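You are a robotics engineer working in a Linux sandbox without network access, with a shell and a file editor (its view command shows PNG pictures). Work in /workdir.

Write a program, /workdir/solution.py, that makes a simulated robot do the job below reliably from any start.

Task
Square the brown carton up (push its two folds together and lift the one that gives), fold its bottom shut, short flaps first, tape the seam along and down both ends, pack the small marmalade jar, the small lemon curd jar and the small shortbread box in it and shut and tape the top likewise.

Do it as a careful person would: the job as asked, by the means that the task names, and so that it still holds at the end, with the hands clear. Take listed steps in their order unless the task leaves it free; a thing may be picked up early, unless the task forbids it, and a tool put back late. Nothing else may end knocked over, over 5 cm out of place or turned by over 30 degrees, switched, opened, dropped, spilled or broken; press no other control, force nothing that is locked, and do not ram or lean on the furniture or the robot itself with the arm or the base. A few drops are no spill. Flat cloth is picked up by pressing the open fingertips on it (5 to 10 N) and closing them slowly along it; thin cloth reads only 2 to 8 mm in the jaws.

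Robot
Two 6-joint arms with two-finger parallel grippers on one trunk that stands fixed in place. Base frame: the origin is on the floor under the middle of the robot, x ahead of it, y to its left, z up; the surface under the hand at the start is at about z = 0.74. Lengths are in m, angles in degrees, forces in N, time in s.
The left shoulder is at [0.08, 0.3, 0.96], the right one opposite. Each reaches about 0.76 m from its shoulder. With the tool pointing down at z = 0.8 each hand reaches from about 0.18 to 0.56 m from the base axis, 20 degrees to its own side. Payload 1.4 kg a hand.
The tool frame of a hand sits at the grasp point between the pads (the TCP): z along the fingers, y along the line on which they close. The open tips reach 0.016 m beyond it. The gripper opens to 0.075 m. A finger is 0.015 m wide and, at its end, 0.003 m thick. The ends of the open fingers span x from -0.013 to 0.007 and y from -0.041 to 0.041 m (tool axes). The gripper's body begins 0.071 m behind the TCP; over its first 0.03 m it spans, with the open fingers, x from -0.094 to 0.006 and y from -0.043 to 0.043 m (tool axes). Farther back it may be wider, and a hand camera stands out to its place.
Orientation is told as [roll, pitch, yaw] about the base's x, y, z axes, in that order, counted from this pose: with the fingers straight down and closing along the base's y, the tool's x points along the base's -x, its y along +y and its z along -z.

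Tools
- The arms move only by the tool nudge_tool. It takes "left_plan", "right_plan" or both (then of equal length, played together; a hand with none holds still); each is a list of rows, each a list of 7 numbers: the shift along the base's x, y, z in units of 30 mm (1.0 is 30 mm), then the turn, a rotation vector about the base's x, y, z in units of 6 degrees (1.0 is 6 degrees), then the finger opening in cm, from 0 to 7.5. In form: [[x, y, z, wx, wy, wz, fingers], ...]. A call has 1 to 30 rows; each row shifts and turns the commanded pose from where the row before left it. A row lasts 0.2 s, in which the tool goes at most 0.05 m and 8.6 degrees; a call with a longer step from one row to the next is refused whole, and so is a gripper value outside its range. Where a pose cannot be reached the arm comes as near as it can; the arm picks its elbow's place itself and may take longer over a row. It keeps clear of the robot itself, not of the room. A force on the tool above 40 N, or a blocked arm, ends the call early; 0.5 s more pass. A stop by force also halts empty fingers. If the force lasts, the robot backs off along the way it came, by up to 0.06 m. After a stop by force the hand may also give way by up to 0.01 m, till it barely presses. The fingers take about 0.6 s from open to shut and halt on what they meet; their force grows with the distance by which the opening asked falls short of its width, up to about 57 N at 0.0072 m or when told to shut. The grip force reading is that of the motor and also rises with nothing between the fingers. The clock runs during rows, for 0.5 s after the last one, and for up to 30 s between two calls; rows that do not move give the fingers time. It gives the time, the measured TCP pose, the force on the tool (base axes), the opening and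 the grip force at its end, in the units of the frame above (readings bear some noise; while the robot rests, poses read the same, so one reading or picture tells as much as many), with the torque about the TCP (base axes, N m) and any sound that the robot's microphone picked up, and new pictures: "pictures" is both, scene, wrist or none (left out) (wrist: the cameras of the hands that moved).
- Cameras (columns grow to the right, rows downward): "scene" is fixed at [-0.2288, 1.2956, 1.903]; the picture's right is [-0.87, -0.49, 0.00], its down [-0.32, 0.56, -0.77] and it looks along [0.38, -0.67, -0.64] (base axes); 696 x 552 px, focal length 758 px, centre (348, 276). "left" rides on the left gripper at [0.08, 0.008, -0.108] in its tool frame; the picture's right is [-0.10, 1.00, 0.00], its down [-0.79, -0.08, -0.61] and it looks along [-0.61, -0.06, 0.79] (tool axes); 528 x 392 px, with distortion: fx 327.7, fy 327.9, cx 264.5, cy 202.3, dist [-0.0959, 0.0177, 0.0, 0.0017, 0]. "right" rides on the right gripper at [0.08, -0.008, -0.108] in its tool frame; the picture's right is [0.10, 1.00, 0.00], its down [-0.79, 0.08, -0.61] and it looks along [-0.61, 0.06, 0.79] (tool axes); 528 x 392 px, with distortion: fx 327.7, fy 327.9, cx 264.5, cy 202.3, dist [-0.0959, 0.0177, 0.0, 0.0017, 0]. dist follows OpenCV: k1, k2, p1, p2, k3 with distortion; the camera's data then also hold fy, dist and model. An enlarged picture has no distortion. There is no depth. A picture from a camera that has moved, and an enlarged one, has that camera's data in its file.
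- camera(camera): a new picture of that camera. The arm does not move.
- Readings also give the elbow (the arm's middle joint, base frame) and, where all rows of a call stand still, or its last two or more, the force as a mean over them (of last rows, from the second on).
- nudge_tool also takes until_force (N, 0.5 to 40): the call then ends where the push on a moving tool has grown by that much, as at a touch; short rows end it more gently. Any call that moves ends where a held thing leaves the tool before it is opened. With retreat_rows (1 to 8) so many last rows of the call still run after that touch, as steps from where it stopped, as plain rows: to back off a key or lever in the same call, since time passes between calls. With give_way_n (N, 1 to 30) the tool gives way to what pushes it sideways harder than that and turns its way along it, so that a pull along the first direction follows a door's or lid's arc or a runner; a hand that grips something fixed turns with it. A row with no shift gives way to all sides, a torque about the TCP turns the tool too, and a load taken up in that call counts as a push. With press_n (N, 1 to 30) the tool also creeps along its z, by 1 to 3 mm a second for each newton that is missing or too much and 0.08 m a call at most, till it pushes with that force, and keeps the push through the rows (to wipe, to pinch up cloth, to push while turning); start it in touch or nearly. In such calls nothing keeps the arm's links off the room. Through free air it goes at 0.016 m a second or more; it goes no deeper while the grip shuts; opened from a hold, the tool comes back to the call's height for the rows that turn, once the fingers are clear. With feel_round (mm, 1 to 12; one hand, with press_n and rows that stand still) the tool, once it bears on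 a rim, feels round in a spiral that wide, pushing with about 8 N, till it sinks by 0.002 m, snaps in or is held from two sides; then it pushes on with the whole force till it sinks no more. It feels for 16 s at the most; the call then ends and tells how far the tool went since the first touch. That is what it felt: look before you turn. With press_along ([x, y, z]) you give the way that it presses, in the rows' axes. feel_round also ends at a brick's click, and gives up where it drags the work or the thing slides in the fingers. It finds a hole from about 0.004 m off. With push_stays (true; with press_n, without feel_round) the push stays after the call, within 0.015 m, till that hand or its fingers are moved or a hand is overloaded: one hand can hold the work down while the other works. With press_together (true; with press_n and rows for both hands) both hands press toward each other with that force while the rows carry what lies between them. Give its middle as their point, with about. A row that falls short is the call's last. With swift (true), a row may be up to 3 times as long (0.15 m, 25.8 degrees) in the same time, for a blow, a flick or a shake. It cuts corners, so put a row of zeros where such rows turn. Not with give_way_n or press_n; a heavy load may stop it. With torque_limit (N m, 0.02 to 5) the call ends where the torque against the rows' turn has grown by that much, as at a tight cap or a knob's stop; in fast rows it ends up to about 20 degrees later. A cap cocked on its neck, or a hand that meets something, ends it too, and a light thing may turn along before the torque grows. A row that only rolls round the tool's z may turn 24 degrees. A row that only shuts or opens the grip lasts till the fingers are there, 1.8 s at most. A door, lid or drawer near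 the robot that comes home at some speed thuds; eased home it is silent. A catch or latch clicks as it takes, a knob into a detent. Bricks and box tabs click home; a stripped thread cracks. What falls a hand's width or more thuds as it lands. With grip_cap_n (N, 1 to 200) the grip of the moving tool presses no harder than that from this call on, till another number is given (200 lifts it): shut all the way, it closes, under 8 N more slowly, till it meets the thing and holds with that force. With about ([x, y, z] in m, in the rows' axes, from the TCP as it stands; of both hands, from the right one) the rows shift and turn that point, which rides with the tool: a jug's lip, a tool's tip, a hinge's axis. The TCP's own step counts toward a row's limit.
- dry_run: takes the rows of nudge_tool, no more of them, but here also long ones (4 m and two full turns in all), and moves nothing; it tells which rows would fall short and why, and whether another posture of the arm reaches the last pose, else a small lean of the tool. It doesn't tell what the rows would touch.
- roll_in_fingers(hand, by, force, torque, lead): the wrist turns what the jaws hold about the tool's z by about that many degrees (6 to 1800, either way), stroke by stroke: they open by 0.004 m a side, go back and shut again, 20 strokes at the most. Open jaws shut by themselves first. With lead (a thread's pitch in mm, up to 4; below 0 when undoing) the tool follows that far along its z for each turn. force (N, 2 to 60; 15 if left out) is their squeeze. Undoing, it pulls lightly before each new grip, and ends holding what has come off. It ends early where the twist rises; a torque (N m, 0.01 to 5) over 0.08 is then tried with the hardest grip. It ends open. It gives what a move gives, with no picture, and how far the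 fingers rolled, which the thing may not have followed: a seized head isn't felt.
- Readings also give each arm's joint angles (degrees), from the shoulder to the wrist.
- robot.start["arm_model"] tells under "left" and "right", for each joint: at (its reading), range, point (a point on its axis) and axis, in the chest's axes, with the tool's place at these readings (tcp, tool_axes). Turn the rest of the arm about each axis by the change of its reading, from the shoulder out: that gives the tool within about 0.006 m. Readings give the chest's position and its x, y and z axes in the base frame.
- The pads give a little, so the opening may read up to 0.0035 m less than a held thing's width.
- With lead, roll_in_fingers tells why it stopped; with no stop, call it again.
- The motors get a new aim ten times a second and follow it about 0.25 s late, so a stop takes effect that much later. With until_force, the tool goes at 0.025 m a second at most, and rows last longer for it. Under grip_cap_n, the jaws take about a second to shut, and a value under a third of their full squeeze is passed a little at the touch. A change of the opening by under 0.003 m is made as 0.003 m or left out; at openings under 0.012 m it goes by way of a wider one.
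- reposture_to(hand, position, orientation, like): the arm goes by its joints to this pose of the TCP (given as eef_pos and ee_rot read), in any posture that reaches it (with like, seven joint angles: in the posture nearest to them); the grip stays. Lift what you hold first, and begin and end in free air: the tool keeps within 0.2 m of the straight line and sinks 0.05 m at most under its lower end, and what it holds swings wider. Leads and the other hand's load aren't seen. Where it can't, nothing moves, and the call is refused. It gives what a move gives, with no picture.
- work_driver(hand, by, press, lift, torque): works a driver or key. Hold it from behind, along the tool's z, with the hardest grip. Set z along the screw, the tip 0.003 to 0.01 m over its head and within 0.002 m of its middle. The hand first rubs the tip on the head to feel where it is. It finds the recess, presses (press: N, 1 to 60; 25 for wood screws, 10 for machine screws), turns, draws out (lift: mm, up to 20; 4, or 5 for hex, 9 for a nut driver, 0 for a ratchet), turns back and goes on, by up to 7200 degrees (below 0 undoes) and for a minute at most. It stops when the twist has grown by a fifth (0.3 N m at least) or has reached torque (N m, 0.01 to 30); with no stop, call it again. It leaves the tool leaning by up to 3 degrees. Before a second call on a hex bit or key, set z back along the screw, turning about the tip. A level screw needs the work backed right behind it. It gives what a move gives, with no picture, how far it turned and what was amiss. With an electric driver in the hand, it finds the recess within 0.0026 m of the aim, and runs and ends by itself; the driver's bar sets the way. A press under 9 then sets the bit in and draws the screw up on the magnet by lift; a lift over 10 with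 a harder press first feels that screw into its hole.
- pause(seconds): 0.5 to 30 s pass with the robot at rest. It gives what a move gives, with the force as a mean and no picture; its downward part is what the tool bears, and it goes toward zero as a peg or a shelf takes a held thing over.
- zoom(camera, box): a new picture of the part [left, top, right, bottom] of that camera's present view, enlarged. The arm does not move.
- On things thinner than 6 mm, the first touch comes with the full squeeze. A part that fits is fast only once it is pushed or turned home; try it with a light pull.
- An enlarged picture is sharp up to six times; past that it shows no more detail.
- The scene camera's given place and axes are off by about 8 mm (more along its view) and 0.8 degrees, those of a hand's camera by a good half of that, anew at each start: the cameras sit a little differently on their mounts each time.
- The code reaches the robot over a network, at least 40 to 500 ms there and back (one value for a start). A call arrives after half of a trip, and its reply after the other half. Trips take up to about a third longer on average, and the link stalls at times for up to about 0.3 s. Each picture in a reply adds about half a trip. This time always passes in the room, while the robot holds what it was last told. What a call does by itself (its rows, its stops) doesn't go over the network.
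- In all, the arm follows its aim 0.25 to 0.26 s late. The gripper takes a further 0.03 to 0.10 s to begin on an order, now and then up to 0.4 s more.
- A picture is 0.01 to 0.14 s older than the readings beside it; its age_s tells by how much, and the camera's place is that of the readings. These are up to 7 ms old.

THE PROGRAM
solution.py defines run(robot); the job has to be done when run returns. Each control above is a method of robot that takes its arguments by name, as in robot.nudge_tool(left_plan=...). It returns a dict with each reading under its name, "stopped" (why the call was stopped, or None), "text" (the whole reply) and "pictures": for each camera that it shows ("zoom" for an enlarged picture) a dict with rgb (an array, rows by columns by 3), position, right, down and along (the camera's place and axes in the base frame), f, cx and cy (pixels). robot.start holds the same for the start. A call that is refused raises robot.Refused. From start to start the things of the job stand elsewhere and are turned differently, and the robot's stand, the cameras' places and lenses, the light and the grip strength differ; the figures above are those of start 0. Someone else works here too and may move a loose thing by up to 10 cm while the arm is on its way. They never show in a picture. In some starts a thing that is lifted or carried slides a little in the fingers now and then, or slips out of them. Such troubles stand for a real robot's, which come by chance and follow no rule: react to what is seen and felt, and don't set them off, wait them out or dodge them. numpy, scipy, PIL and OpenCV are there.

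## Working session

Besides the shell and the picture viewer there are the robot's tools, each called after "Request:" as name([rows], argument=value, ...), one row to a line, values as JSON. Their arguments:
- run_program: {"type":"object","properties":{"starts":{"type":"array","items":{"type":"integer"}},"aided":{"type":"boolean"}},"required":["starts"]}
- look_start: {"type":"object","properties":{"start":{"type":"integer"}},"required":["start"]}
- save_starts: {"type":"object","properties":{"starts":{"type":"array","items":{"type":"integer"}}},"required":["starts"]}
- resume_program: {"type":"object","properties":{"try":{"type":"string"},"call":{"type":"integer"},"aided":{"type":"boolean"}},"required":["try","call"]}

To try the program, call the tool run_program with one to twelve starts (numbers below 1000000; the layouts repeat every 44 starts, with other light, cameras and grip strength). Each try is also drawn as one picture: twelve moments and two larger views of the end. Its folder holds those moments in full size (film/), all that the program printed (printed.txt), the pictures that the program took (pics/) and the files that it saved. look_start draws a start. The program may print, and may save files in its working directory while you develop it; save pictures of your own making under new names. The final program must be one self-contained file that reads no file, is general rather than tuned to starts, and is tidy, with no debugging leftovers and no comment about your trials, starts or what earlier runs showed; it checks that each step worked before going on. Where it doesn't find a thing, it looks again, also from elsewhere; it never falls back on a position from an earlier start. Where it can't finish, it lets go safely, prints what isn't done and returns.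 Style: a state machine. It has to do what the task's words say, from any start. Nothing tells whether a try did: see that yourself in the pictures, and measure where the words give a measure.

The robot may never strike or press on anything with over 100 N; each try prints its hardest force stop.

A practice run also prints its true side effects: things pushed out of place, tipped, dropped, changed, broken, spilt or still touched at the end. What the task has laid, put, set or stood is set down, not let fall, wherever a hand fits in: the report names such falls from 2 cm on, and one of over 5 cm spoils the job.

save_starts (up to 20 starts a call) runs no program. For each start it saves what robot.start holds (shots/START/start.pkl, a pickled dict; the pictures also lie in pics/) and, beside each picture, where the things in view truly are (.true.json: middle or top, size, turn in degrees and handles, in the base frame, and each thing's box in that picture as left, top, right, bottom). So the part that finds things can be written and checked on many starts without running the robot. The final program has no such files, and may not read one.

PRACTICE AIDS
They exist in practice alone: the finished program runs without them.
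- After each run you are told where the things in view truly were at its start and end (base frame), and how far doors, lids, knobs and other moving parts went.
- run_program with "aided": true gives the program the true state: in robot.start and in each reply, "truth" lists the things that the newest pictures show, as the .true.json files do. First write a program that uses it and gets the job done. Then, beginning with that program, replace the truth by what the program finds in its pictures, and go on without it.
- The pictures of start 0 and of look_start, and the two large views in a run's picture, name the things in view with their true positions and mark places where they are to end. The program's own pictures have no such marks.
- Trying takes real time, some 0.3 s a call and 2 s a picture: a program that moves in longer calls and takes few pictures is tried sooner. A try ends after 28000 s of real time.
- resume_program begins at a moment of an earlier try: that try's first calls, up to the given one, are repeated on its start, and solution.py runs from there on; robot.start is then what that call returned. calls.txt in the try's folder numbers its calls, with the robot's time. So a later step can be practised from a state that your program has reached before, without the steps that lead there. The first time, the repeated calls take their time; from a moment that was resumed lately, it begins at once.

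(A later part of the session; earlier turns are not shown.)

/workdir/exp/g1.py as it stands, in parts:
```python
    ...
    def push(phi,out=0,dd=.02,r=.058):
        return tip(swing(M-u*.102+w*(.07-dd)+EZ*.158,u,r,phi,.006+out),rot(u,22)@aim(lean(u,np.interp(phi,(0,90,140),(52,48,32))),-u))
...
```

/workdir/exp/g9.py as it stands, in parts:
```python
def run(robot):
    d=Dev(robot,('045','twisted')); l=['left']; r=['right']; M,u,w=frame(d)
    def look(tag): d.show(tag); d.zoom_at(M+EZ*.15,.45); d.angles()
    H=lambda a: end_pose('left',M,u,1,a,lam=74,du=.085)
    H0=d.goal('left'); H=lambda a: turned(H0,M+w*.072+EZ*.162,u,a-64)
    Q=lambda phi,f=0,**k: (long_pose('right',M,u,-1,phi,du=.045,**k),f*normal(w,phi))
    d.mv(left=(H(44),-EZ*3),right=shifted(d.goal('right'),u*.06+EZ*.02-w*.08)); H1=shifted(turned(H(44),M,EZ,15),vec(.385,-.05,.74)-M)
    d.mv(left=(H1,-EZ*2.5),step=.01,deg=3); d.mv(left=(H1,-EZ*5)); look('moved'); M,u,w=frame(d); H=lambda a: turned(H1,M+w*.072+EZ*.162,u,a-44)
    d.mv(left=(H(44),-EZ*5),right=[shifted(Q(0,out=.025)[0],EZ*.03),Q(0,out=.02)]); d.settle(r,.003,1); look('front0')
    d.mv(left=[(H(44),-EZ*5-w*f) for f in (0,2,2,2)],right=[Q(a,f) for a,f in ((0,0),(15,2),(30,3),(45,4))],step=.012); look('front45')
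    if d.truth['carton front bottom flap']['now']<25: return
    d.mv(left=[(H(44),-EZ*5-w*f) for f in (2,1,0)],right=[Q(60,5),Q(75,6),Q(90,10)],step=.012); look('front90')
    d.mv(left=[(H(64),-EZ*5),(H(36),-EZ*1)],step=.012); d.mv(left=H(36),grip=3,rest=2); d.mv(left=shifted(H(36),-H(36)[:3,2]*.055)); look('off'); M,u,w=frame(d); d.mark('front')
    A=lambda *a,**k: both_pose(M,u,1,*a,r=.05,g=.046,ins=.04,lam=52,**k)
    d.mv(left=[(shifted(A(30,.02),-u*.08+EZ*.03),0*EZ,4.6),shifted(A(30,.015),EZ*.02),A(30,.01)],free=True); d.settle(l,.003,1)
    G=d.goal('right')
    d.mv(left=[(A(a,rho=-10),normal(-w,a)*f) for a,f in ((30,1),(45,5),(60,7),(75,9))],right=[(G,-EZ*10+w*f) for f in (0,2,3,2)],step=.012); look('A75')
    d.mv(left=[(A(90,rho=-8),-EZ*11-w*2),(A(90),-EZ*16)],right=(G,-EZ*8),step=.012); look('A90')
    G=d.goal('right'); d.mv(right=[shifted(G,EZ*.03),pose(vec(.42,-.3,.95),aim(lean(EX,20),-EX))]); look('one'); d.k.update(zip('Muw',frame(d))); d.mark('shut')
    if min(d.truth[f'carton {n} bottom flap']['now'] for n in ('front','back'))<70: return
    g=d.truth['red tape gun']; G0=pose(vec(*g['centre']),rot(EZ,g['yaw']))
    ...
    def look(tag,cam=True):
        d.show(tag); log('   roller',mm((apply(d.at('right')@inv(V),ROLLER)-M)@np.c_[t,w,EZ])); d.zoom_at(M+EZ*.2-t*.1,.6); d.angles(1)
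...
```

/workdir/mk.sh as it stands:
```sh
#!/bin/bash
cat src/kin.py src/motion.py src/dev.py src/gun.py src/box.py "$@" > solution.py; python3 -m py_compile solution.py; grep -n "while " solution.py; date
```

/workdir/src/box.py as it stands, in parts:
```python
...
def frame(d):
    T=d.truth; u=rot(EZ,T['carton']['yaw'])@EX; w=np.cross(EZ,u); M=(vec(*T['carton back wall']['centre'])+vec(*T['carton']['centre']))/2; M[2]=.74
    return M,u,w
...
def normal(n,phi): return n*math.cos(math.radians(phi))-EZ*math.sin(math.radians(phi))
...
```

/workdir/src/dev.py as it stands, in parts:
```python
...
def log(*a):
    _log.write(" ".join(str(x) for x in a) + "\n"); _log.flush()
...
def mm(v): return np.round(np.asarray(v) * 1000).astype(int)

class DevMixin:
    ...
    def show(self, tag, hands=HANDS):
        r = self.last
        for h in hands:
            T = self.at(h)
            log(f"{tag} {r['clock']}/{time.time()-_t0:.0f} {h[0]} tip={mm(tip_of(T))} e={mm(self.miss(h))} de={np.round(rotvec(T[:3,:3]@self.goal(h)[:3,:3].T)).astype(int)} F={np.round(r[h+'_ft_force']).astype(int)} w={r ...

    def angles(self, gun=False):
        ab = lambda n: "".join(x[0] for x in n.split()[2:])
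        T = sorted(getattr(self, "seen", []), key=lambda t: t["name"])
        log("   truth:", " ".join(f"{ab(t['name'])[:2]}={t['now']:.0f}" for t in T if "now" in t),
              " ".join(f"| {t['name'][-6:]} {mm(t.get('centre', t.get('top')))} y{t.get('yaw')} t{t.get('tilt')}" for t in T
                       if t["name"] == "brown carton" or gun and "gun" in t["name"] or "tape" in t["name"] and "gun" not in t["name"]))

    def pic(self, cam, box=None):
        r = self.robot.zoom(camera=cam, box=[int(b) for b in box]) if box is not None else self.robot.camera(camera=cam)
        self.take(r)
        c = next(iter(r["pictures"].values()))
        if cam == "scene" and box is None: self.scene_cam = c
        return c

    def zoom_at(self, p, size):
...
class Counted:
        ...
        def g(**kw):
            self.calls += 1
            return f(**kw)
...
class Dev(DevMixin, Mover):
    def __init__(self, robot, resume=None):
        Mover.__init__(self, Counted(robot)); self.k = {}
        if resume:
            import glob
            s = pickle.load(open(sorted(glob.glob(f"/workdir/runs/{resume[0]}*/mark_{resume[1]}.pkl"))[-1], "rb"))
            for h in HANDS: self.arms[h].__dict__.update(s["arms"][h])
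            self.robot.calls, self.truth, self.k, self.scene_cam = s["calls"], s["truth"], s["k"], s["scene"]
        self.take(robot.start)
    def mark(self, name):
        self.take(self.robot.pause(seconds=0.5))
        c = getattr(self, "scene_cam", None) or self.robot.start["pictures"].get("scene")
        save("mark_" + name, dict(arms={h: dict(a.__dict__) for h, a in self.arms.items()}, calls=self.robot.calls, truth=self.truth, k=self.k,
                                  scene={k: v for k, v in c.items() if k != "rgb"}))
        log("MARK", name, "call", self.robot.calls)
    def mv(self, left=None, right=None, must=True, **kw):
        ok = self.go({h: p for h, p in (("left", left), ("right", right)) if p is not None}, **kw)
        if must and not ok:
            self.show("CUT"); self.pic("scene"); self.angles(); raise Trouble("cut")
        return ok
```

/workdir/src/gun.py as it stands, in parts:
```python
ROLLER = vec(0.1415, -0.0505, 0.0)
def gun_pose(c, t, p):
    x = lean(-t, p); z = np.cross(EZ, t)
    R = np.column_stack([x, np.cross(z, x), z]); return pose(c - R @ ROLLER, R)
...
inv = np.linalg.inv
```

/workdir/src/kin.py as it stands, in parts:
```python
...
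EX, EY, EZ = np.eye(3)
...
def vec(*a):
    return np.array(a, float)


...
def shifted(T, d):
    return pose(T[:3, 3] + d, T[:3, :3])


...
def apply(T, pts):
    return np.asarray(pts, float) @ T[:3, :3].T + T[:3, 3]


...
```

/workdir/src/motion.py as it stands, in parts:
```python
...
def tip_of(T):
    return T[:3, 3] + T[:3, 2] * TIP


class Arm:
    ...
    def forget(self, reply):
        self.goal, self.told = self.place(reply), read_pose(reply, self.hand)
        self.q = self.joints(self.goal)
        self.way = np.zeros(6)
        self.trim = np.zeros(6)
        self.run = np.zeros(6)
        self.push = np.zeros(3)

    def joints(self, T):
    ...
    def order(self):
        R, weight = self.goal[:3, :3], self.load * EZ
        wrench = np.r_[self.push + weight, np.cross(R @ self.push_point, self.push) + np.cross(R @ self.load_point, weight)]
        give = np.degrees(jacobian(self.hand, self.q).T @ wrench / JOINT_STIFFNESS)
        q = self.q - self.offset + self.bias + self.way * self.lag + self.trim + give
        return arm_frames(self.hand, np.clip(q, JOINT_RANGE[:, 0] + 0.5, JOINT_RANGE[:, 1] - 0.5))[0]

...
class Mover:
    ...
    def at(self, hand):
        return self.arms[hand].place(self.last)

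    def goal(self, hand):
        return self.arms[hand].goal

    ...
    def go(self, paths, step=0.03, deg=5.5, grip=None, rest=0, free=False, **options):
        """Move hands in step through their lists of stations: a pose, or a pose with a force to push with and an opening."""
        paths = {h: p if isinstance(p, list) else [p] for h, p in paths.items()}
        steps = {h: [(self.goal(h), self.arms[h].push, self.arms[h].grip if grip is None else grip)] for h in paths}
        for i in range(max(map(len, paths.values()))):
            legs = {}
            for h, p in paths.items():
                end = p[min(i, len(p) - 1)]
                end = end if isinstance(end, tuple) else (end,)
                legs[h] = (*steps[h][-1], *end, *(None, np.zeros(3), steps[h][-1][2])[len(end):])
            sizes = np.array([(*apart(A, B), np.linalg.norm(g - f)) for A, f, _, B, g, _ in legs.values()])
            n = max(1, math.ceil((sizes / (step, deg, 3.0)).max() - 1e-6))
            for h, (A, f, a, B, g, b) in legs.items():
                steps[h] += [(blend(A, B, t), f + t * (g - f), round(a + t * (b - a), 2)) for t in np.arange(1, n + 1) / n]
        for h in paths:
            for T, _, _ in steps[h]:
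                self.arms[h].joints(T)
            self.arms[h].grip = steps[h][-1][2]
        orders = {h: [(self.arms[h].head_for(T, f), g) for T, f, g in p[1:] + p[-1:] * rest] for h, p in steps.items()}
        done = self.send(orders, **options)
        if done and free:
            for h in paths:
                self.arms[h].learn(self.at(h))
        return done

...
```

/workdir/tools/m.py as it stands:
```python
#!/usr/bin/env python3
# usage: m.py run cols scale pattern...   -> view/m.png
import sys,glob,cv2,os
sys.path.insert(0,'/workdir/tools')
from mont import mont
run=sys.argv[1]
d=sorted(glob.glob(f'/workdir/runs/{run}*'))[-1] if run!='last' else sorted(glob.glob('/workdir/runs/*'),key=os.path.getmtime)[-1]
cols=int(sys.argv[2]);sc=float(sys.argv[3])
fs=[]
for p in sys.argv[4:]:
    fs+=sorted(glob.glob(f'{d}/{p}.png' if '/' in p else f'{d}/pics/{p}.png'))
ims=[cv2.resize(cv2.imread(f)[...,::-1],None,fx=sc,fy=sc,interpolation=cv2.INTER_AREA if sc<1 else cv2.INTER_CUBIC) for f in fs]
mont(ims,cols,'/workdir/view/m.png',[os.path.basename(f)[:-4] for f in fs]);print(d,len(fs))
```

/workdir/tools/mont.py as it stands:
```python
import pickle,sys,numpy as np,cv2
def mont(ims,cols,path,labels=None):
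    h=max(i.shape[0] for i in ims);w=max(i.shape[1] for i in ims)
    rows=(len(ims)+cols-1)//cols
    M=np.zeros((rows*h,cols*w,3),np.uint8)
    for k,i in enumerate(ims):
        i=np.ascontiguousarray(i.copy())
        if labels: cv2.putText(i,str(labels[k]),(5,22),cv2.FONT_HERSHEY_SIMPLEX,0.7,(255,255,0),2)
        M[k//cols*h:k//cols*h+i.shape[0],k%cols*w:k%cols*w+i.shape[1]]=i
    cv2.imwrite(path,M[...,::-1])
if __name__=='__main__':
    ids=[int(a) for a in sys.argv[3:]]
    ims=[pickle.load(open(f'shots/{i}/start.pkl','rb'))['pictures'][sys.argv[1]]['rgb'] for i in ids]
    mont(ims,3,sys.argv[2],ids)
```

Request:
resume_program(try="045_start17", call=80, aided=true)

```text
start 17: the program ran to its end; ended at 141 s after 9 calls; force stops 0; side effects: gr carton back bottom is still touched; gr carton front bottom is still touched; picture: runs/048_start17/film.png
truly, at the start (base frame, m): brown carton middle [0.421, 0.073, 0.742], turned -95.0 degrees; small marmalade jar middle [0.397, 0.376, 0.771], turned 36.0 degrees; brown carton inside top [0.382, 0.076, 0.813], turned -95.0 degrees; small lemon curd jar middle [0.524, 0.442, 0.771], turned 104.0 degrees; small shortbread box middle [0.574, -0.13, 0.76], turned 68.0 degrees; brown carton back bottom flap middle [0.329, -0.06, 0.751], turned to 0.0 degrees (shut 90.0, open 0.0); brown carton left bottom flap middle [0.346, 0.109, 0.748], turned to 0.0 degrees (shut 90.0, open 0.0); brown carton back wall middle [0.41, -0.067, 0.751], turned to 178.0 degrees (shut 90.0, open 0.0); brown carton front bottom flap middle [0.34, 0.079, 0.742], turned to 0.0 degrees (shut 90.0, open 0.0); brown carton left wall middle [0.424, 0.103, 0.748], turned to 2.0 degrees (shut 90.0, open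 0.0); brown carton back top flap middle [0.491, -0.073, 0.751], turned to 0.0 degrees (shut 90.0, open 0.0); brown carton left top flap middle [0.501, 0.097, 0.748], turned to 0.0 degrees (shut 90.0, open 0.0); brown carton front top flap middle [0.502, 0.066, 0.742], turned to 0.0 degrees (shut 90.0, open 0.0); red tape gun middle [0.532, -0.289, 0.769], turned 3.0 degrees
truly, at the end (base frame, m): brown carton middle [0.329, -0.072, 0.856], turned -67.0 degrees; small marmalade jar middle [0.397, 0.376, 0.771], turned 36.0 degrees; brown carton inside top [0.395, -0.043, 0.896], turned -67.0 degrees; small lemon curd jar middle [0.524, 0.442, 0.771], turned 104.0 degrees; small shortbread box middle [0.574, -0.13, 0.76], turned 68.0 degrees; brown carton left bottom flap middle [0.369, 0.015, 0.898], turned to 90.3 degrees (shut 90.0, open 0.0); brown carton front bottom flap middle [0.336, -0.069, 0.937], turned to 12.8 degrees (shut 90.0, open 0.0); brown carton back bottom flap middle [0.44, -0.029, 0.928], turned to 44.2 degrees (shut 90.0, open 0.0); brown carton left wall middle [0.356, 0.048, 0.856], turned to 88.2 degrees (shut 90.0, open 0.0); brown carton right bottom flap middle [0.423, -0.106, 0.899], turned to 87.8 degrees (shut 90.0, open 0.0); brown carton back wall middle [0.463, -0.019, 0.856], turned to 91.8 degrees (shut 90.0, open 0.0); brown carton right wall middle [0.436, -0.139, 0.856], turned to 88.2 degrees (shut 90.0, open 0.0); brown carton left top flap middle [0.356, 0.048, 0.779], turned to 0.0 degrees (shut 90.0, open 0.0); brown carton back top flap middle [0.46, -0.02, 0.775], turned to 5.1 degrees (shut 90.0, open 0.0); brown carton front top flap middle [0.329, -0.072, 0.775], turned to 0.4 degrees (shut 90.0, open 0.0); red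 tape gun middle [0.532, -0.289, 0.769], turned 3.0 degrees
truly, parts that move: brown carton back bottom flap turns from 90 (shut) to 0 (open) degrees: 0 at the start, 0 to 64.5 on the way, 44.2 at the end; brown carton left bottom flap turns from 90 (shut) to 0 (open) degrees: 0 at the start, 0 to 90.3 on the way, 90.3 at the end; brown carton back wall turns from 90 (shut) to 0 (open) degrees: 178 at the start, 91.8 to 178 on the way, 91.8 at the end; brown carton front bottom flap turns from 90 (shut) to 0 (open) degrees: 0 at the start, -1.2 to 12.8 on the way, 12.8 at the end; brown carton left wall turns from 90 (shut) to 0 (open) degrees: 2 at the start, 2 to 88.2 on the way, 88.2 at the end; brown carton back top flap turns from 90 (shut) to 0 (open) degrees: 0 at the start, 0 to 5.1 on the way, 5.1 at the end; brown carton left top flap turns from 90 (shut) to 0 (open) degrees: 0 at the start, 0 to 0 on the way, 0 at the end; brown carton front top flap turns from 90 (shut) to 0 (open) degrees: 0 at the start, 0 to 0.5 on the way, 0.4 at the end
```

```bash
cd /workdir && ./L | cut -c1-190; python3 tools/m.py last 4 0.5 '*zoom*'
```

```text
moved 135.1/13 l tip=[387  25 933] e=[-5 -3 -5] de=[ 0  1 -1] F=[ 6 -2  0] w=2.4
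moved 135.1/13 r tip=[ 338 -120 1003] e=[-2 -1  2] de=[0 0 0] F=[5 3 3] w=0.0
   truth: bb=43 bt=1 bw=92 fb=-1 ft=0 lb=90 lt=0 lw=88 rb=88 rw=88 | carton [311 -76 856] y-71.0 t90
front0 137.9/22 l tip=[388  26 933] e=[-5 -2 -5] de=[ 0  1 -1] F=[ 5 -2  0] w=2.4
front0 137.9/22 r tip=[ 304 -128  956] e=[ 2  1 -1] de=[0 0 0] F=[ 5 -1  1] w=0.0
   truth: bb=43 bt=1 bw=92 fb=-1 ft=0 lb=90 lt=0 lw=88 rb=88 rw=88 | carton [312 -76 856] y-71.0 t90
front45 140.5/29 l tip=[395  34 932] e=[ 3  6 -6] de=[0 1 3] F=[ 7 -3  0] w=2.7
front45 140.5/29 r tip=[ 354 -107  943] e=[-5  3 -2] de=[0 1 1] F=[-12  -5   1] w=0.0
   truth: bb=44 bt=5 bw=92 fb=13 ft=0 lb=90 lt=0 lw=88 rb=88 rw=88 | carton [329 -72 856] y-67.0 t90
/workdir/runs/048_start17 3
```

View /workdir/view/m.png

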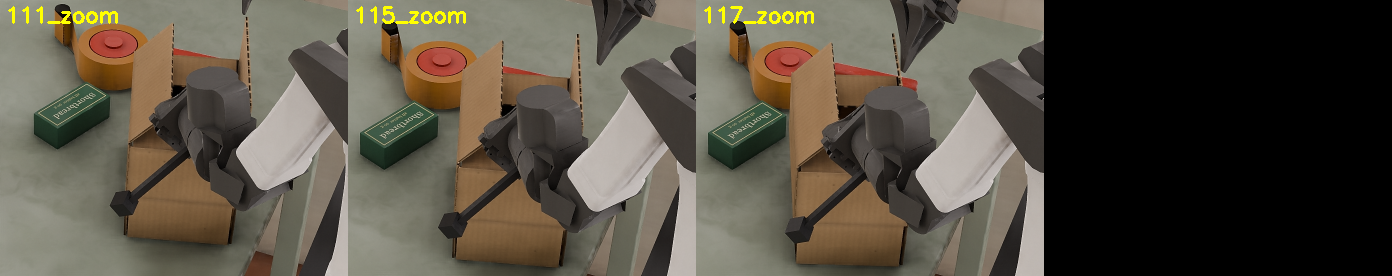

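```bash
cd /workdir && python3 - <<'E'
s=open('src/motion.py').read()
s=s.replace("        self.push = np.zeros(3)\n","        self.push = np.zeros(6)\n")
s=s.replace("        wrench = np.r_[self.push + weight, np.cross(R @ self.push_point, self.push) + np.cross(R @ self.load_point, weight)]",
"        wrench = self.push + np.r_[weight, np.cross(R @ self.push_point, self.push[:3]) + np.cross(R @ self.load_point, weight)]")
s=s.replace("""                legs[h] = (*steps[h][-1], *end, *(None, np.zeros(3), steps[h][-1][2])[len(end):])
""","""                T, push, opening = *end, *(None, np.zeros(3), steps[h][-1][2])[len(end):]
                legs[h] = (*steps[h][-1], T, np.r_[push, 0, 0, 0][:6], opening)
""")
open('src/motion.py','w').write(s)
s=open('src/dev.py').read()
s=s.replace("""self.arms[h].__dict__.update(s["arms"][h])\n""","""self.arms[h].__dict__.update(s["arms"][h]); self.arms[h].push = np.r_[self.arms[h].push, 0, 0, 0][:6]\n""")
open('src/dev.py','w').write(s)
s=open('exp/g9.py').read()
s=s.replace("du=.045,**k),f*normal(w,phi))","du=.01,lam=50,**k),f*normal(w,phi))")
a=s.index("    d.mv(left=[(H(44),-EZ*5-w*f) for f in (0,2,2,2)]"); b=s.index("    d.mv(left=[(H(64),-EZ*5)")
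s=s[:a]+"""    def brace(T,q,press):
        F=-w*(q[1]@w)*.8; return T,np.r_[F-EZ*press,np.cross((tip_of(q[0])-tip_of(T))*vec(1,1,0),F)]
    qs=[Q(a,f) for a,f in ((0,0),(15,3),(30,5),(45,6))]
    d.mv(left=[brace(H(44),q,7) for q in qs],right=qs,step=.012); look('front45')
    qs=[Q(60,7),Q(75,8),Q(90,11)]
    d.mv(left=[brace(H(44),q,6) for q in qs],right=qs,step=.012); look('front90')
    if d.truth['carton front bottom flap']['now']<80: return
"""+s[b:]
open('exp/g9.py','w').write(s)
E
./mk.sh exp/g9.py
```

```text
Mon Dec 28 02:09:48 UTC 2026
```

Request:
resume_program(try="045_start17", call=80, aided=true)

```text
start 17: the program ran to its end; ended at 218 s after 61 calls; force stops 0; side effects: gr carton back bottom is still touched; gr carton front bottom is still touched; gr tape gun is still touched; picture: runs/049_start17/film.png
truly, at the start (base frame, m): brown carton middle [0.421, 0.073, 0.742], turned -95.0 degrees; small marmalade jar middle [0.397, 0.376, 0.771], turned 36.0 degrees; brown carton inside top [0.382, 0.076, 0.813], turned -95.0 degrees; small lemon curd jar middle [0.524, 0.442, 0.771], turned 104.0 degrees; small shortbread box middle [0.574, -0.13, 0.76], turned 68.0 degrees; brown carton back bottom flap middle [0.329, -0.06, 0.751], turned to 0.0 degrees (shut 90.0, open 0.0); brown carton left bottom flap middle [0.346, 0.109, 0.748], turned to 0.0 degrees (shut 90.0, open 0.0); brown carton back wall middle [0.41, -0.067, 0.751], turned to 178.0 degrees (shut 90.0, open 0.0); brown carton front bottom flap middle [0.34, 0.079, 0.742], turned to 0.0 degrees (shut 90.0, open 0.0); brown carton left wall middle [0.424, 0.103, 0.748], turned to 2.0 degrees (shut 90.0, open 0.0); brown carton back top flap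 middle [0.491, -0.073, 0.751], turned to 0.0 degrees (shut 90.0, open 0.0); brown carton left top flap middle [0.501, 0.097, 0.748], turned to 0.0 degrees (shut 90.0, open 0.0); brown carton front top flap middle [0.502, 0.066, 0.742], turned to 0.0 degrees (shut 90.0, open 0.0); red tape gun middle [0.532, -0.289, 0.769], turned 3.0 degrees
truly, at the end (base frame, m): brown carton middle [0.309, -0.069, 0.86], turned -71.0 degrees; small marmalade jar middle [0.397, 0.376, 0.771], turned 36.0 degrees; brown carton inside top [0.376, -0.045, 0.899], turned -71.0 degrees; small lemon curd jar middle [0.524, 0.442, 0.771], turned 104.0 degrees; small shortbread box middle [0.574, -0.13, 0.76], turned 68.0 degrees; brown carton left bottom flap middle [0.355, 0.016, 0.899], turned to 90.2 degrees (shut 90.0, open 0.0); red tape gun middle [0.378, -0.148, 1.021], turned -98.0 degrees; brown carton back bottom flap middle [0.412, -0.036, 0.907], turned to 87.4 degrees (shut 90.0, open 0.0); brown carton left wall middle [0.345, 0.049, 0.856], turned to 88.4 degrees (shut 90.0, open 0.0); brown carton front bottom flap middle [0.342, -0.056, 0.905], turned to 90.3 degrees (shut 90.0, open 0.0); brown carton back wall middle [0.446, -0.027, 0.86], turned to 91.6 degrees (shut 90.0, open 0.0); brown carton right bottom flap middle [0.399, -0.109, 0.904], turned to 90.0 degrees (shut 90.0, open 0.0); brown carton left top flap middle [0.345, 0.046, 0.779], turned to 0.0 degrees (shut 90.0, open 0.0); brown carton back top flap middle [0.447, -0.029, 0.778], turned to -0.1 degrees (shut 90.0, open 0.0); brown carton front top flap middle [0.311, -0.071, 0.778], turned to 2.1 degrees (shut 90.0, open 0.0); brown carton right wall middle [0.41, -0.144, 0.863], turned to 88.4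 degrees (shut 90.0, open 0.0)
truly, parts that move: brown carton back bottom flap turns from 90 (shut) to 0 (open) degrees: 0 at the start, 0 to 90.3 on the way, 87.4 at the end; brown carton left bottom flap turns from 90 (shut) to 0 (open) degrees: 0 at the start, 0 to 90.3 on the way, 90.2 at the end; brown carton back wall turns from 90 (shut) to 0 (open) degrees: 178 at the start, 91.6 to 178 on the way, 91.6 at the end; brown carton front bottom flap turns from 90 (shut) to 0 (open) degrees: 0 at the start, -1.2 to 90.4 on the way, 90.3 at the end; brown carton left wall turns from 90 (shut) to 0 (open) degrees: 2 at the start, 2 to 88.4 on the way, 88.4 at the end; brown carton back top flap turns from 90 (shut) to 0 (open) degrees: 0 at the start, -0.8 to 2.8 on the way, -0.1 at the end; brown carton left top flap turns from 90 (shut) to 0 (open) degrees: 0 at the start, 0 to 0 on the way, 0 at the end; brown carton front top flap turns from 90 (shut) to 0 (open) degrees: 0 at the start, 0 to 3.5 on the way, 2.1 at the end
```

```bash
cd /workdir && ./L | cut -c1-190; python3 tools/m.py last 4 0.5 '*zoom*'
```

```text
moved 135.1/15 l tip=[388  25 933] e=[-5 -2 -5] de=[ 0  1 -1] F=[ 6 -1  0] w=2.4
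moved 135.1/15 r tip=[ 338 -120 1003] e=[-2 -1  2] de=[0 0 0] F=[5 3 3] w=0.0
   truth: bb=43 bt=1 bw=92 fb=-1 ft=0 lb=90 lt=0 lw=88 rb=88 rw=88 | carton [311 -76 856] y-71.0 t90
front0 137.2/22 l tip=[388  26 933] e=[-5 -2 -5] de=[ 0  1 -1] F=[ 5 -2  1] w=2.4
front0 137.2/22 r tip=[293 -97 956] e=[ 3  0 -1] de=[ 0  0 -1] F=[ 1 -4  4] w=0.0
   truth: bb=43 bt=1 bw=92 fb=-1 ft=0 lb=90 lt=0 lw=88 rb=88 rw=88 | carton [311 -76 856] y-71.0 t90
front45 139.8/31 l tip=[388  27 932] e=[-5 -1 -6] de=[0 1 0] F=[ 8 -3  2] w=2.4
front45 139.8/31 r tip=[350 -75 946] e=[2 2 1] de=[ 1 -1  0] F=[-12  -4   2] w=0.0
   truth: bb=44 bt=3 bw=92 fb=34 ft=0 lb=90 lt=0 lw=88 rb=88 rw=88 | carton [317 -75 857] y-70.0 t90
front90 142.0/39 l tip=[390  29 932] e=[-2  1 -6] de=[0 1 1] F=[ 6 -3  2] w=2.4
front90 142.0/39 r tip=[365 -69 902] e=[-2  1 -6] de=[0 0 1] F=[ 0  1 13] w=0.0
   truth: bb=44 bt=2 bw=92 fb=90 ft=0 lb=90 lt=0 lw=88 rb=90 rw=88 | carton [317 -75 856] y-70.0 t90
off 147.3/56 l tip=[371  77 958] e=[0 1 3] de=[ 0 -1  0] F=[ 5 -4  0] w=29.6
off 147.3/56 r tip=[367 -69 902] e=[-1  1 -6] de=[ 0 -1  1] F=[ 1  2 12] w=0.0
   truth: bb=33 bt=2 bw=92 fb=90 ft=1 lb=90 lt=0 lw=88 rb=90 rw=88 | carton [317 -76 856] y-70.0 t90
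MARK front call 95
A75 154.4/74 l tip=[353  11 906] e=[-11   5 -17] de=[2 3 0] F=[2 2 9] w=46.6
A75 154.4/74 r tip=[373 -68 903] e=[ 5  2 -5] de=[ 0 -2  1] F=[-2  0  8] w=0.0
   truth: bb=90 bt=-1 bw=92 fb=90 ft=4 lb=90 lt=0 lw=88 rb=90 rw=88 | carton [313 -77 856] y-70.0 t90
A90 156.3/80 l tip=[355  10 898] e=[-6  5 -8] de=[ 1  1 -1] F=[ 4 -1 15] w=46.6
A90 156.3/80 r tip=[372 -68 903] e=[ 5  2 -5] de=[ 1 -2  1] F=[-1  1  8] w=0.0
   truth: bb=89 bt=-0 bw=92 fb=90 ft=3 lb=90 lt=0 lw=88 rb=90 rw=88 | carton [314 -77 856] y-70.0 t90
one 161.2/94 l tip=[357  10 898] e=[-4  5 -7] de=[ 2  0 -1] F=[ 4 -1 14] w=46.6
one 161.2/94 r tip=[ 426 -298  935] e=[1 2 0] de=[ 0 -1  0] F=[-10   1  -4] w=0.0
   truth: bb=89 bt=-0 bw=92 fb=90 ft=3 lb=90 lt=0 lw=88 rb=90 rw=88 | carton [314 -77 856] y-70.0 t90
MARK shut call 103
   truth: bb=89 bt=-0 bw=92 fb=90 lb=90 lt=0 lw=88 rb=90 rw=88 | carton [314 -77 856] y-70.0 t90 | pe gun [ 404 -380  769] y-97.0 t0
rev 190.2/170 r tip=[ 394 -337  752] e=[ 1  0 -1] de=[ 0 -1  0] F=[-6 -1  4] w=21.8
   truth: bb=89 bt=-0 bw=92 fb=90 ft=3 lb=90 lt=0 lw=88 rb=90 rw=88 | carton [314 -77 856] y-70.0 t90 | pe gun [ 406 -378  885] y-98.0 t1
MARK armed call 121
0.35 196.1/188 l tip=[357  10 899] e=[-4  5 -7] de=[ 2  0 -1] F=[ 3 -1 15] w=46.6
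0.35 196.1/188 r tip=[ 425 -301  946] e=[4 4 2] de=[ 0 -1  0] F=[ 8  1 -1] w=21.8
   roller [-349 -175  120]
   truth: bb=88 bt=-0 bw=92 fb=90 ft=3 lb=90 lt=0 lw=88 rb=90 rw=88 | carton [314 -77 856] y-70.0 t90 | pe gun [ 421 -345  944] y-110.0 t33
0.7 198.4/197 l tip=[357  10 899] e=[-4  5 -7] de=[ 2  0 -1] F=[ 3 -1 14] w=46.6
0.7 198.4/197 r tip=[ 450 -273 1024] e=[1 2 5] de=[0 0 0] F=[7 1 1] w=21.8
   roller [-265  -98  123]
   truth: bb=88 bt=-0 bw=92 fb=90 ft=3 lb=90 lt=0 lw=88 rb=90 rw=88 | carton [314 -77 856] y-70.0 t90 | pe gun [ 441 -310 1003] y-115.0 t65
1 200.6/205 l tip=[357  10 899] e=[-4  5 -7] de=[ 2  0 -1] F=[ 3 -1 15] w=46.6
1 200.6/205 r tip=[ 471 -252 1089] e=[-1  2  4] de=[0 0 0] F=[ 6 -2  2] w=21.8
   roller [-198    0  164]
   truth: bb=88 bt=-0 bw=92 fb=90 ft=3 lb=90 lt=0 lw=88 rb=90 rw=88 | carton [314 -77 856] y-70.0 t90 | pe gun [ 464 -279 1057] y-65.0 t90
near 204.0/217 l tip=[357  10 899] e=[-4  5 -7] de=[ 2  0 -1] F=[ 3  0 14] w=46.6
near 204.0/217 r tip=[ 451 -196 1040] e=[0 1 1] de=[0 0 0] F=[ 2  3 -9] w=21.8
   roller [-138    1  116]
   truth: bb=88 bt=-0 bw=92 fb=90 ft=3 lb=90 lt=0 lw=88 rb=90 rw=88 | carton [314 -76 856] y-70.0 t90 | pe gun [ 444 -221 1005] y-70.0 t90
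MARK near call 132
   >> 207.7 None ['heard: rip']
touch 207.7/228 l tip=[357  10 899] e=[-4  5 -7] de=[ 2  0 -1] F=[ 1  0 14] w=46.6
touch 207.7/228 r tip=[ 440 -170 1040] e=[-3  5  1] de=[2 1 0] F=[11 -4 -1] w=21.8
   roller [-105   -2  116]
   truth: bb=88 bt=-0 bw=92 fb=90 ft=2 lb=90 lt=0 lw=88 rb=90 rw=88 | carton [314 -76 856] y-69.0 t90 | pe gun [ 434 -200 1005] y-73.0 t90
   >> 210.3 None ['heard: rip']
up 210.3/238 l tip=[357  10 900] e=[-4  5 -5] de=[ 1 -1 -1] F=[ 1 -1 15] w=46.6
up 210.3/238 r tip=[ 439 -167 1080] e=[-4  7 -4] de=[2 2 0] F=[  3  -6 -12] w=21.8
   roller [-99  -4 157]
   truth: bb=88 bt=-0 bw=92 fb=90 ft=2 lb=90 lt=0 lw=88 rb=90 rw=88 | carton [313 -71 860] y-69.0 t90 | pe gun [ 431 -196 1044] y-86.0 t89
   >> 214.4 None ['heard: snap']
top 214.4/251 l tip=[358  12 899] e=[-3  7 -7] de=[ 2 -1  0] F=[ 1  0 14] w=46.6
top 214.4/251 r tip=[ 401 -128 1038] e=[-14 -27 -63] de=[-10  10  -3] F=[ -2 -11 -10] w=21.8
   roller [-107  -64  123]
   truth: bb=88 bt=-0 bw=92 fb=90 ft=2 lb=90 lt=0 lw=88 rb=90 rw=88 | carton [314 -76 856] y-69.0 t90 | pe gun [ 391 -169 1014] y-101.0 t78
MARK top call 139
mid 217.9/263 l tip=[359  10 900] e=[-2  6 -5] de=[ 2 -1  0] F=[ 0  0 14] w=46.6
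mid 217.9/263 r tip=[ 389 -103 1041] e=[ -9 -49 -60] de=[-16   8  -5] F=[  0 -14  -9] w=21.8
   roller [-99 -69 132]
   truth: bb=87 bt=-0 bw=92 fb=90 ft=2 lb=90 lt=0 lw=88 rb=90 rw=88 | carton [309 -69 860] y-71.0 t90 | pe gun [ 379 -148 1021] y-97.0 t78
{'name': 'red tape gun', 'centre': [0.379, -0.148, 1.021], 'size': [0.307, 0.125, 0.058], 'yaw': -97.0, 'tilt': 78, 'foot_top_z': [0.855, 1.188], 'handles': [[0.38, -0.084, 1.092]]}
/workdir/runs/049_start17 17
```

View /workdir/view/m.png

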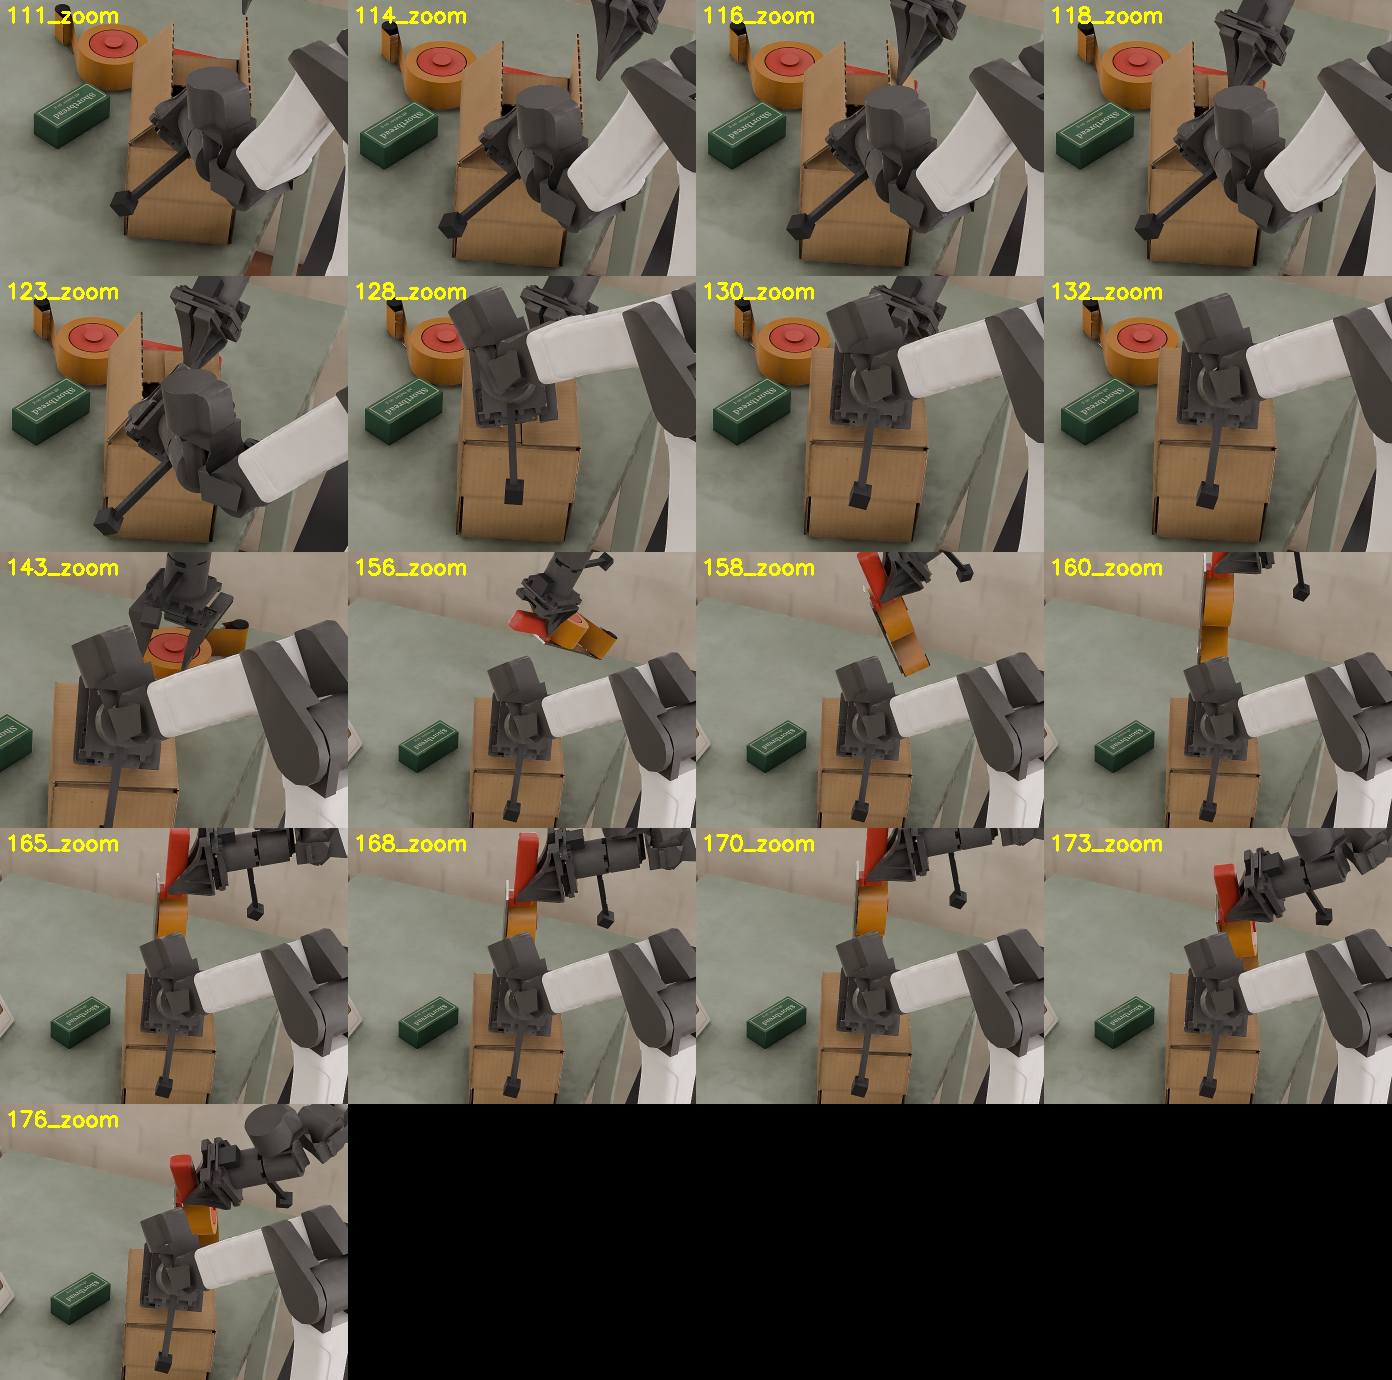

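```bash
cd /workdir
cat > exp/t2.py <<'E'
def run(robot):
    d=Dev(robot,('049','near')); l=['left']; r=['right']; M,u,w=frame(d); V=d.k['V']; t=-u; B=np.c_[t,w,EZ]
    def look(tag,cam='left'):
        d.show(tag,r); G=d.at('right')@inv(V); d.pic(cam); g=d.truth['red tape gun']
        log('   roller',mm((apply(G,ROLLER)-M)@B),'centre true-read',mm((vec(*g['centre'])-G[:3,3])@B),'foot',round(g['foot_top_z'][0]-.74,3) if 'foot_top_z' in g else ''); d.angles()
    P=lambda s,z,p,f=0*EZ: (gun_pose(M+t*s+EZ*z,t,p)@V,f)
    d.pic('scene'); look('near')
    d.mv(right=[P(-.116,.115,5),P(-.112,.115,5,t*4)],step=.006,rest=1); look('touch')
    d.mv(right=[P(-.112,.165,5,t*4+EZ*1)],step=.006); look('up')
    d.mv(right=[P(-.11,.182,8,t*3+EZ*1)],step=.006); look('edge')
    d.mv(right=[P(-.09,.182,12,t*2)],step=.006); look('over')
    d.mv(right=[P(-.075,.176,15,t*2-EZ*4)],step=.006); look('top'); d.mark('top')
    d.mv(right=[P(-.02,.176,15,t*2-EZ*5)],step=.008); look('mid'); d.mark('mid')
    G=d.goal('left'); d.mv(left=[G,shifted(G,EZ*.03+t*.03),shifted(G,EZ*.08+t*.16)],step=.02); look('free','scene'); d.zoom_at(M+EZ*.16,.35); d.pic('left')
    d.mv(right=[P(.05,.176,25,t*2-EZ*5)],step=.008); look('on','scene'); d.zoom_at(M+EZ*.16,.35)
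    for x in d.seen:
        if 'tape' in x['name']: log(x)
    d.mark('on')
E
./mk.sh exp/t2.py
```

```text
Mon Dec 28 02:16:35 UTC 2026
```

Request:
resume_program(try="049_start17", call=132, aided=true)

```text
start 17: the program ran to its end; ended at 232 s after 24 calls; force stops 0; side effects: gr tape gun is still touched; picture: runs/050_start17/film.png
truly, at the start (base frame, m): brown carton middle [0.421, 0.073, 0.742], turned -95.0 degrees; small marmalade jar middle [0.397, 0.376, 0.771], turned 36.0 degrees; brown carton inside top [0.382, 0.076, 0.813], turned -95.0 degrees; small lemon curd jar middle [0.524, 0.442, 0.771], turned 104.0 degrees; small shortbread box middle [0.574, -0.13, 0.76], turned 68.0 degrees; brown carton back bottom flap middle [0.329, -0.06, 0.751], turned to 0.0 degrees (shut 90.0, open 0.0); brown carton left bottom flap middle [0.346, 0.109, 0.748], turned to 0.0 degrees (shut 90.0, open 0.0); brown carton back wall middle [0.41, -0.067, 0.751], turned to 178.0 degrees (shut 90.0, open 0.0); brown carton front bottom flap middle [0.34, 0.079, 0.742], turned to 0.0 degrees (shut 90.0, open 0.0); brown carton left wall middle [0.424, 0.103, 0.748], turned to 2.0 degrees (shut 90.0, open 0.0); brown carton back top flap middle [0.491, -0.073, 0.751], turned to 0.0 degrees (shut 90.0, open 0.0); brown carton left top flap middle [0.501, 0.097, 0.748], turned to 0.0 degrees (shut 90.0, open 0.0); brown carton front top flap middle [0.502, 0.066, 0.742], turned to 0.0 degrees (shut 90.0, open 0.0); red tape gun middle [0.532, -0.289, 0.769], turned 3.0 degrees
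truly, at the end (base frame, m): brown carton middle [0.315, -0.076, 0.856], turned -70.0 degrees; small marmalade jar middle [0.397, 0.376, 0.771], turned 36.0 degrees; brown carton inside top [0.382, -0.051, 0.896], turned -70.0 degrees; small lemon curd jar middle [0.524, 0.442, 0.771], turned 104.0 degrees; small shortbread box middle [0.574, -0.13, 0.76], turned 68.0 degrees; red tape gun middle [0.356, 0.022, 1.068], turned -68.0 degrees; brown carton left bottom flap middle [0.359, 0.009, 0.898], turned to 90.2 degrees (shut 90.0, open 0.0); brown carton left wall middle [0.347, 0.043, 0.856], turned to 88.3 degrees (shut 90.0, open 0.0); brown carton front bottom flap middle [0.348, -0.064, 0.903], turned to 88.0 degrees (shut 90.0, open 0.0); brown carton back bottom flap middle [0.417, -0.042, 0.903], turned to 87.9 degrees (shut 90.0, open 0.0); brown carton left top flap middle [0.347, 0.043, 0.779], turned to 0.0 degrees (shut 90.0, open 0.0); brown carton back wall middle [0.45, -0.03, 0.856], turned to 91.7 degrees (shut 90.0, open 0.0); brown carton front top flap middle [0.316, -0.076, 0.775], turned to 2.0 degrees (shut 90.0, open 0.0); brown carton back top flap middle [0.45, -0.03, 0.775], turned to 0.3 degrees (shut 90.0, open 0.0)
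truly, parts that move: brown carton back bottom flap turns from 90 (shut) to 0 (open) degrees: 0 at the start, 0 to 90.3 on the way, 87.9 at the end; brown carton left bottom flap turns from 90 (shut) to 0 (open) degrees: 0 at the start, 0 to 90.3 on the way, 90.2 at the end; brown carton back wall turns from 90 (shut) to 0 (open) degrees: 178 at the start, 91.6 to 178 on the way, 91.7 at the end; brown carton front bottom flap turns from 90 (shut) to 0 (open) degrees: 0 at the start, -1.2 to 90.4 on the way, 88 at the end; brown carton left wall turns from 90 (shut) to 0 (open) degrees: 2 at the start, 2 to 88.4 on the way, 88.3 at the end; brown carton back top flap turns from 90 (shut) to 0 (open) degrees: 0 at the start, -0.3 to 0.3 on the way, 0.3 at the end; brown carton left top flap turns from 90 (shut) to 0 (open) degrees: 0 at the start, 0 to 0 on the way, 0 at the end; brown carton front top flap turns from 90 (shut) to 0 (open) degrees: 0 at the start, 0 to 2.7 on the way, 2 at the end
```

```bash
cd /workdir && ./L | cut -c1-190; python3 tools/m.py last 4 0.6 '*zoom*' '*left*'
```

```text
near 205.4/170 r tip=[ 451 -196 1044] e=[1 2 4] de=[ 0 -1  0] F=[ 2  3 -7] w=21.8
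   roller [-139    3  119] centre true-read [-1 -2  7] foot 0.113
   truth: bb=88 bt=-0 bw=92 fb=90 ft=3 lb=90 lt=0 lw=88 rb=90 | carton [314 -76 856] y-70.0 t90
touch 208.2/176 r tip=[ 441 -169 1044] e=[0 1 4] de=[1 0 0] F=[10 -3 -1] w=21.8
   roller [-108    1  119] centre true-read [-7 -1  7] foot 0.113
   truth: bb=88 bt=-0 bw=92 fb=90 ft=3 lb=90 lt=0 lw=88 rb=90 | carton [314 -76 856] y-70.0 t90
   >> 211.0 None ['heard: rip']
up 211.0/183 r tip=[ 435 -150 1100] e=[-7 21 10] de=[6 0 2] F=[  0   0 -11] w=21.8
   roller [-72   6 178] centre true-read [-4 -3  5] foot 0.168
   truth: bb=88 bt=0 bw=92 fb=90 ft=2 lb=90 lt=0 lw=88 rb=90 | carton [314 -76 856] y-70.0 t90
edge 212.8/189 r tip=[ 431 -140 1116] e=[-6 19  9] de=[5 0 3] F=[ -5  -4 -11] w=21.8
   roller [-74   6 192] centre true-read [-3 -2  7] foot 0.185
   truth: bb=88 bt=0 bw=92 fb=90 ft=2 lb=90 lt=0 lw=88 rb=90 | carton [314 -76 856] y-70.0 t90
over 214.9/196 r tip=[ 421 -114 1111] e=[-5 14  3] de=[4 0 2] F=[ -5  -7 -10] w=21.8
   roller [-63   4 185] centre true-read [-4 -2  9] foot 0.179
   truth: bb=88 bt=0 bw=92 fb=90 ft=2 lb=90 lt=0 lw=88 rb=90 | carton [314 -76 856] y-70.0 t90
top 217.0/203 r tip=[ 410  -91 1095] e=[-7 14 -6] de=[3 2 2] F=[ 1 -1  4] w=21.8
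   roller [-49  -4 170] centre true-read [-3 -1  7] foot 0.163
   truth: bb=89 bt=0 bw=92 fb=90 ft=2 lb=90 lt=0 lw=88 rb=90 | carton [314 -76 856] y-70.0 t90
MARK top call 145
   >> 220.5 None ['heard: snap']
mid 220.5/213 r tip=[ 393  -39 1095] e=[-6 14 -6] de=[4 2 2] F=[-2 -7 -7] w=21.8
   roller [  8  -2 170] centre true-read [-4  0  8] foot 0.163
   truth: bb=89 bt=0 bw=92 fb=90 ft=2 lb=90 lt=0 lw=88 rb=90 | carton [314 -76 856] y-70.0 t90
MARK mid call 148
free 225.8/228 r tip=[ 393  -40 1096] e=[-6 14 -5] de=[4 2 1] F=[-2 -6 -7] w=21.8
   roller [  8  -3 170] centre true-read [-4  0  7] foot 0.163
   truth: bb=88 bt=0 bw=92 fb=88 ft=2 lb=90 lt=0 lw=88 rb=90 | carton [315 -76 856] y-70.0 t90
on 230.0/240 r tip=[ 357   57 1094] e=[-7 15 -2] de=[5 2 2] F=[-2 -9 -7] w=21.8
   roller [ 81   0 171] centre true-read [-3  1  7] foot 0.163
   truth: bb=88 bt=0 bw=92 fb=88 ft=2 lb=90 lt=0 lw=88 rb=90 | carton [315 -76 856] y-70.0 t90
{'name': 'red tape gun', 'centre': [0.356, 0.022, 1.068], 'size': [0.307, 0.125, 0.058], 'yaw': -68.0, 'tilt': 90, 'foot_top_z': [0.903, 1.234], 'handles': [[0.338, 0.067, 1.15]]}
MARK on call 156
/workdir/runs/050_start17 10
```

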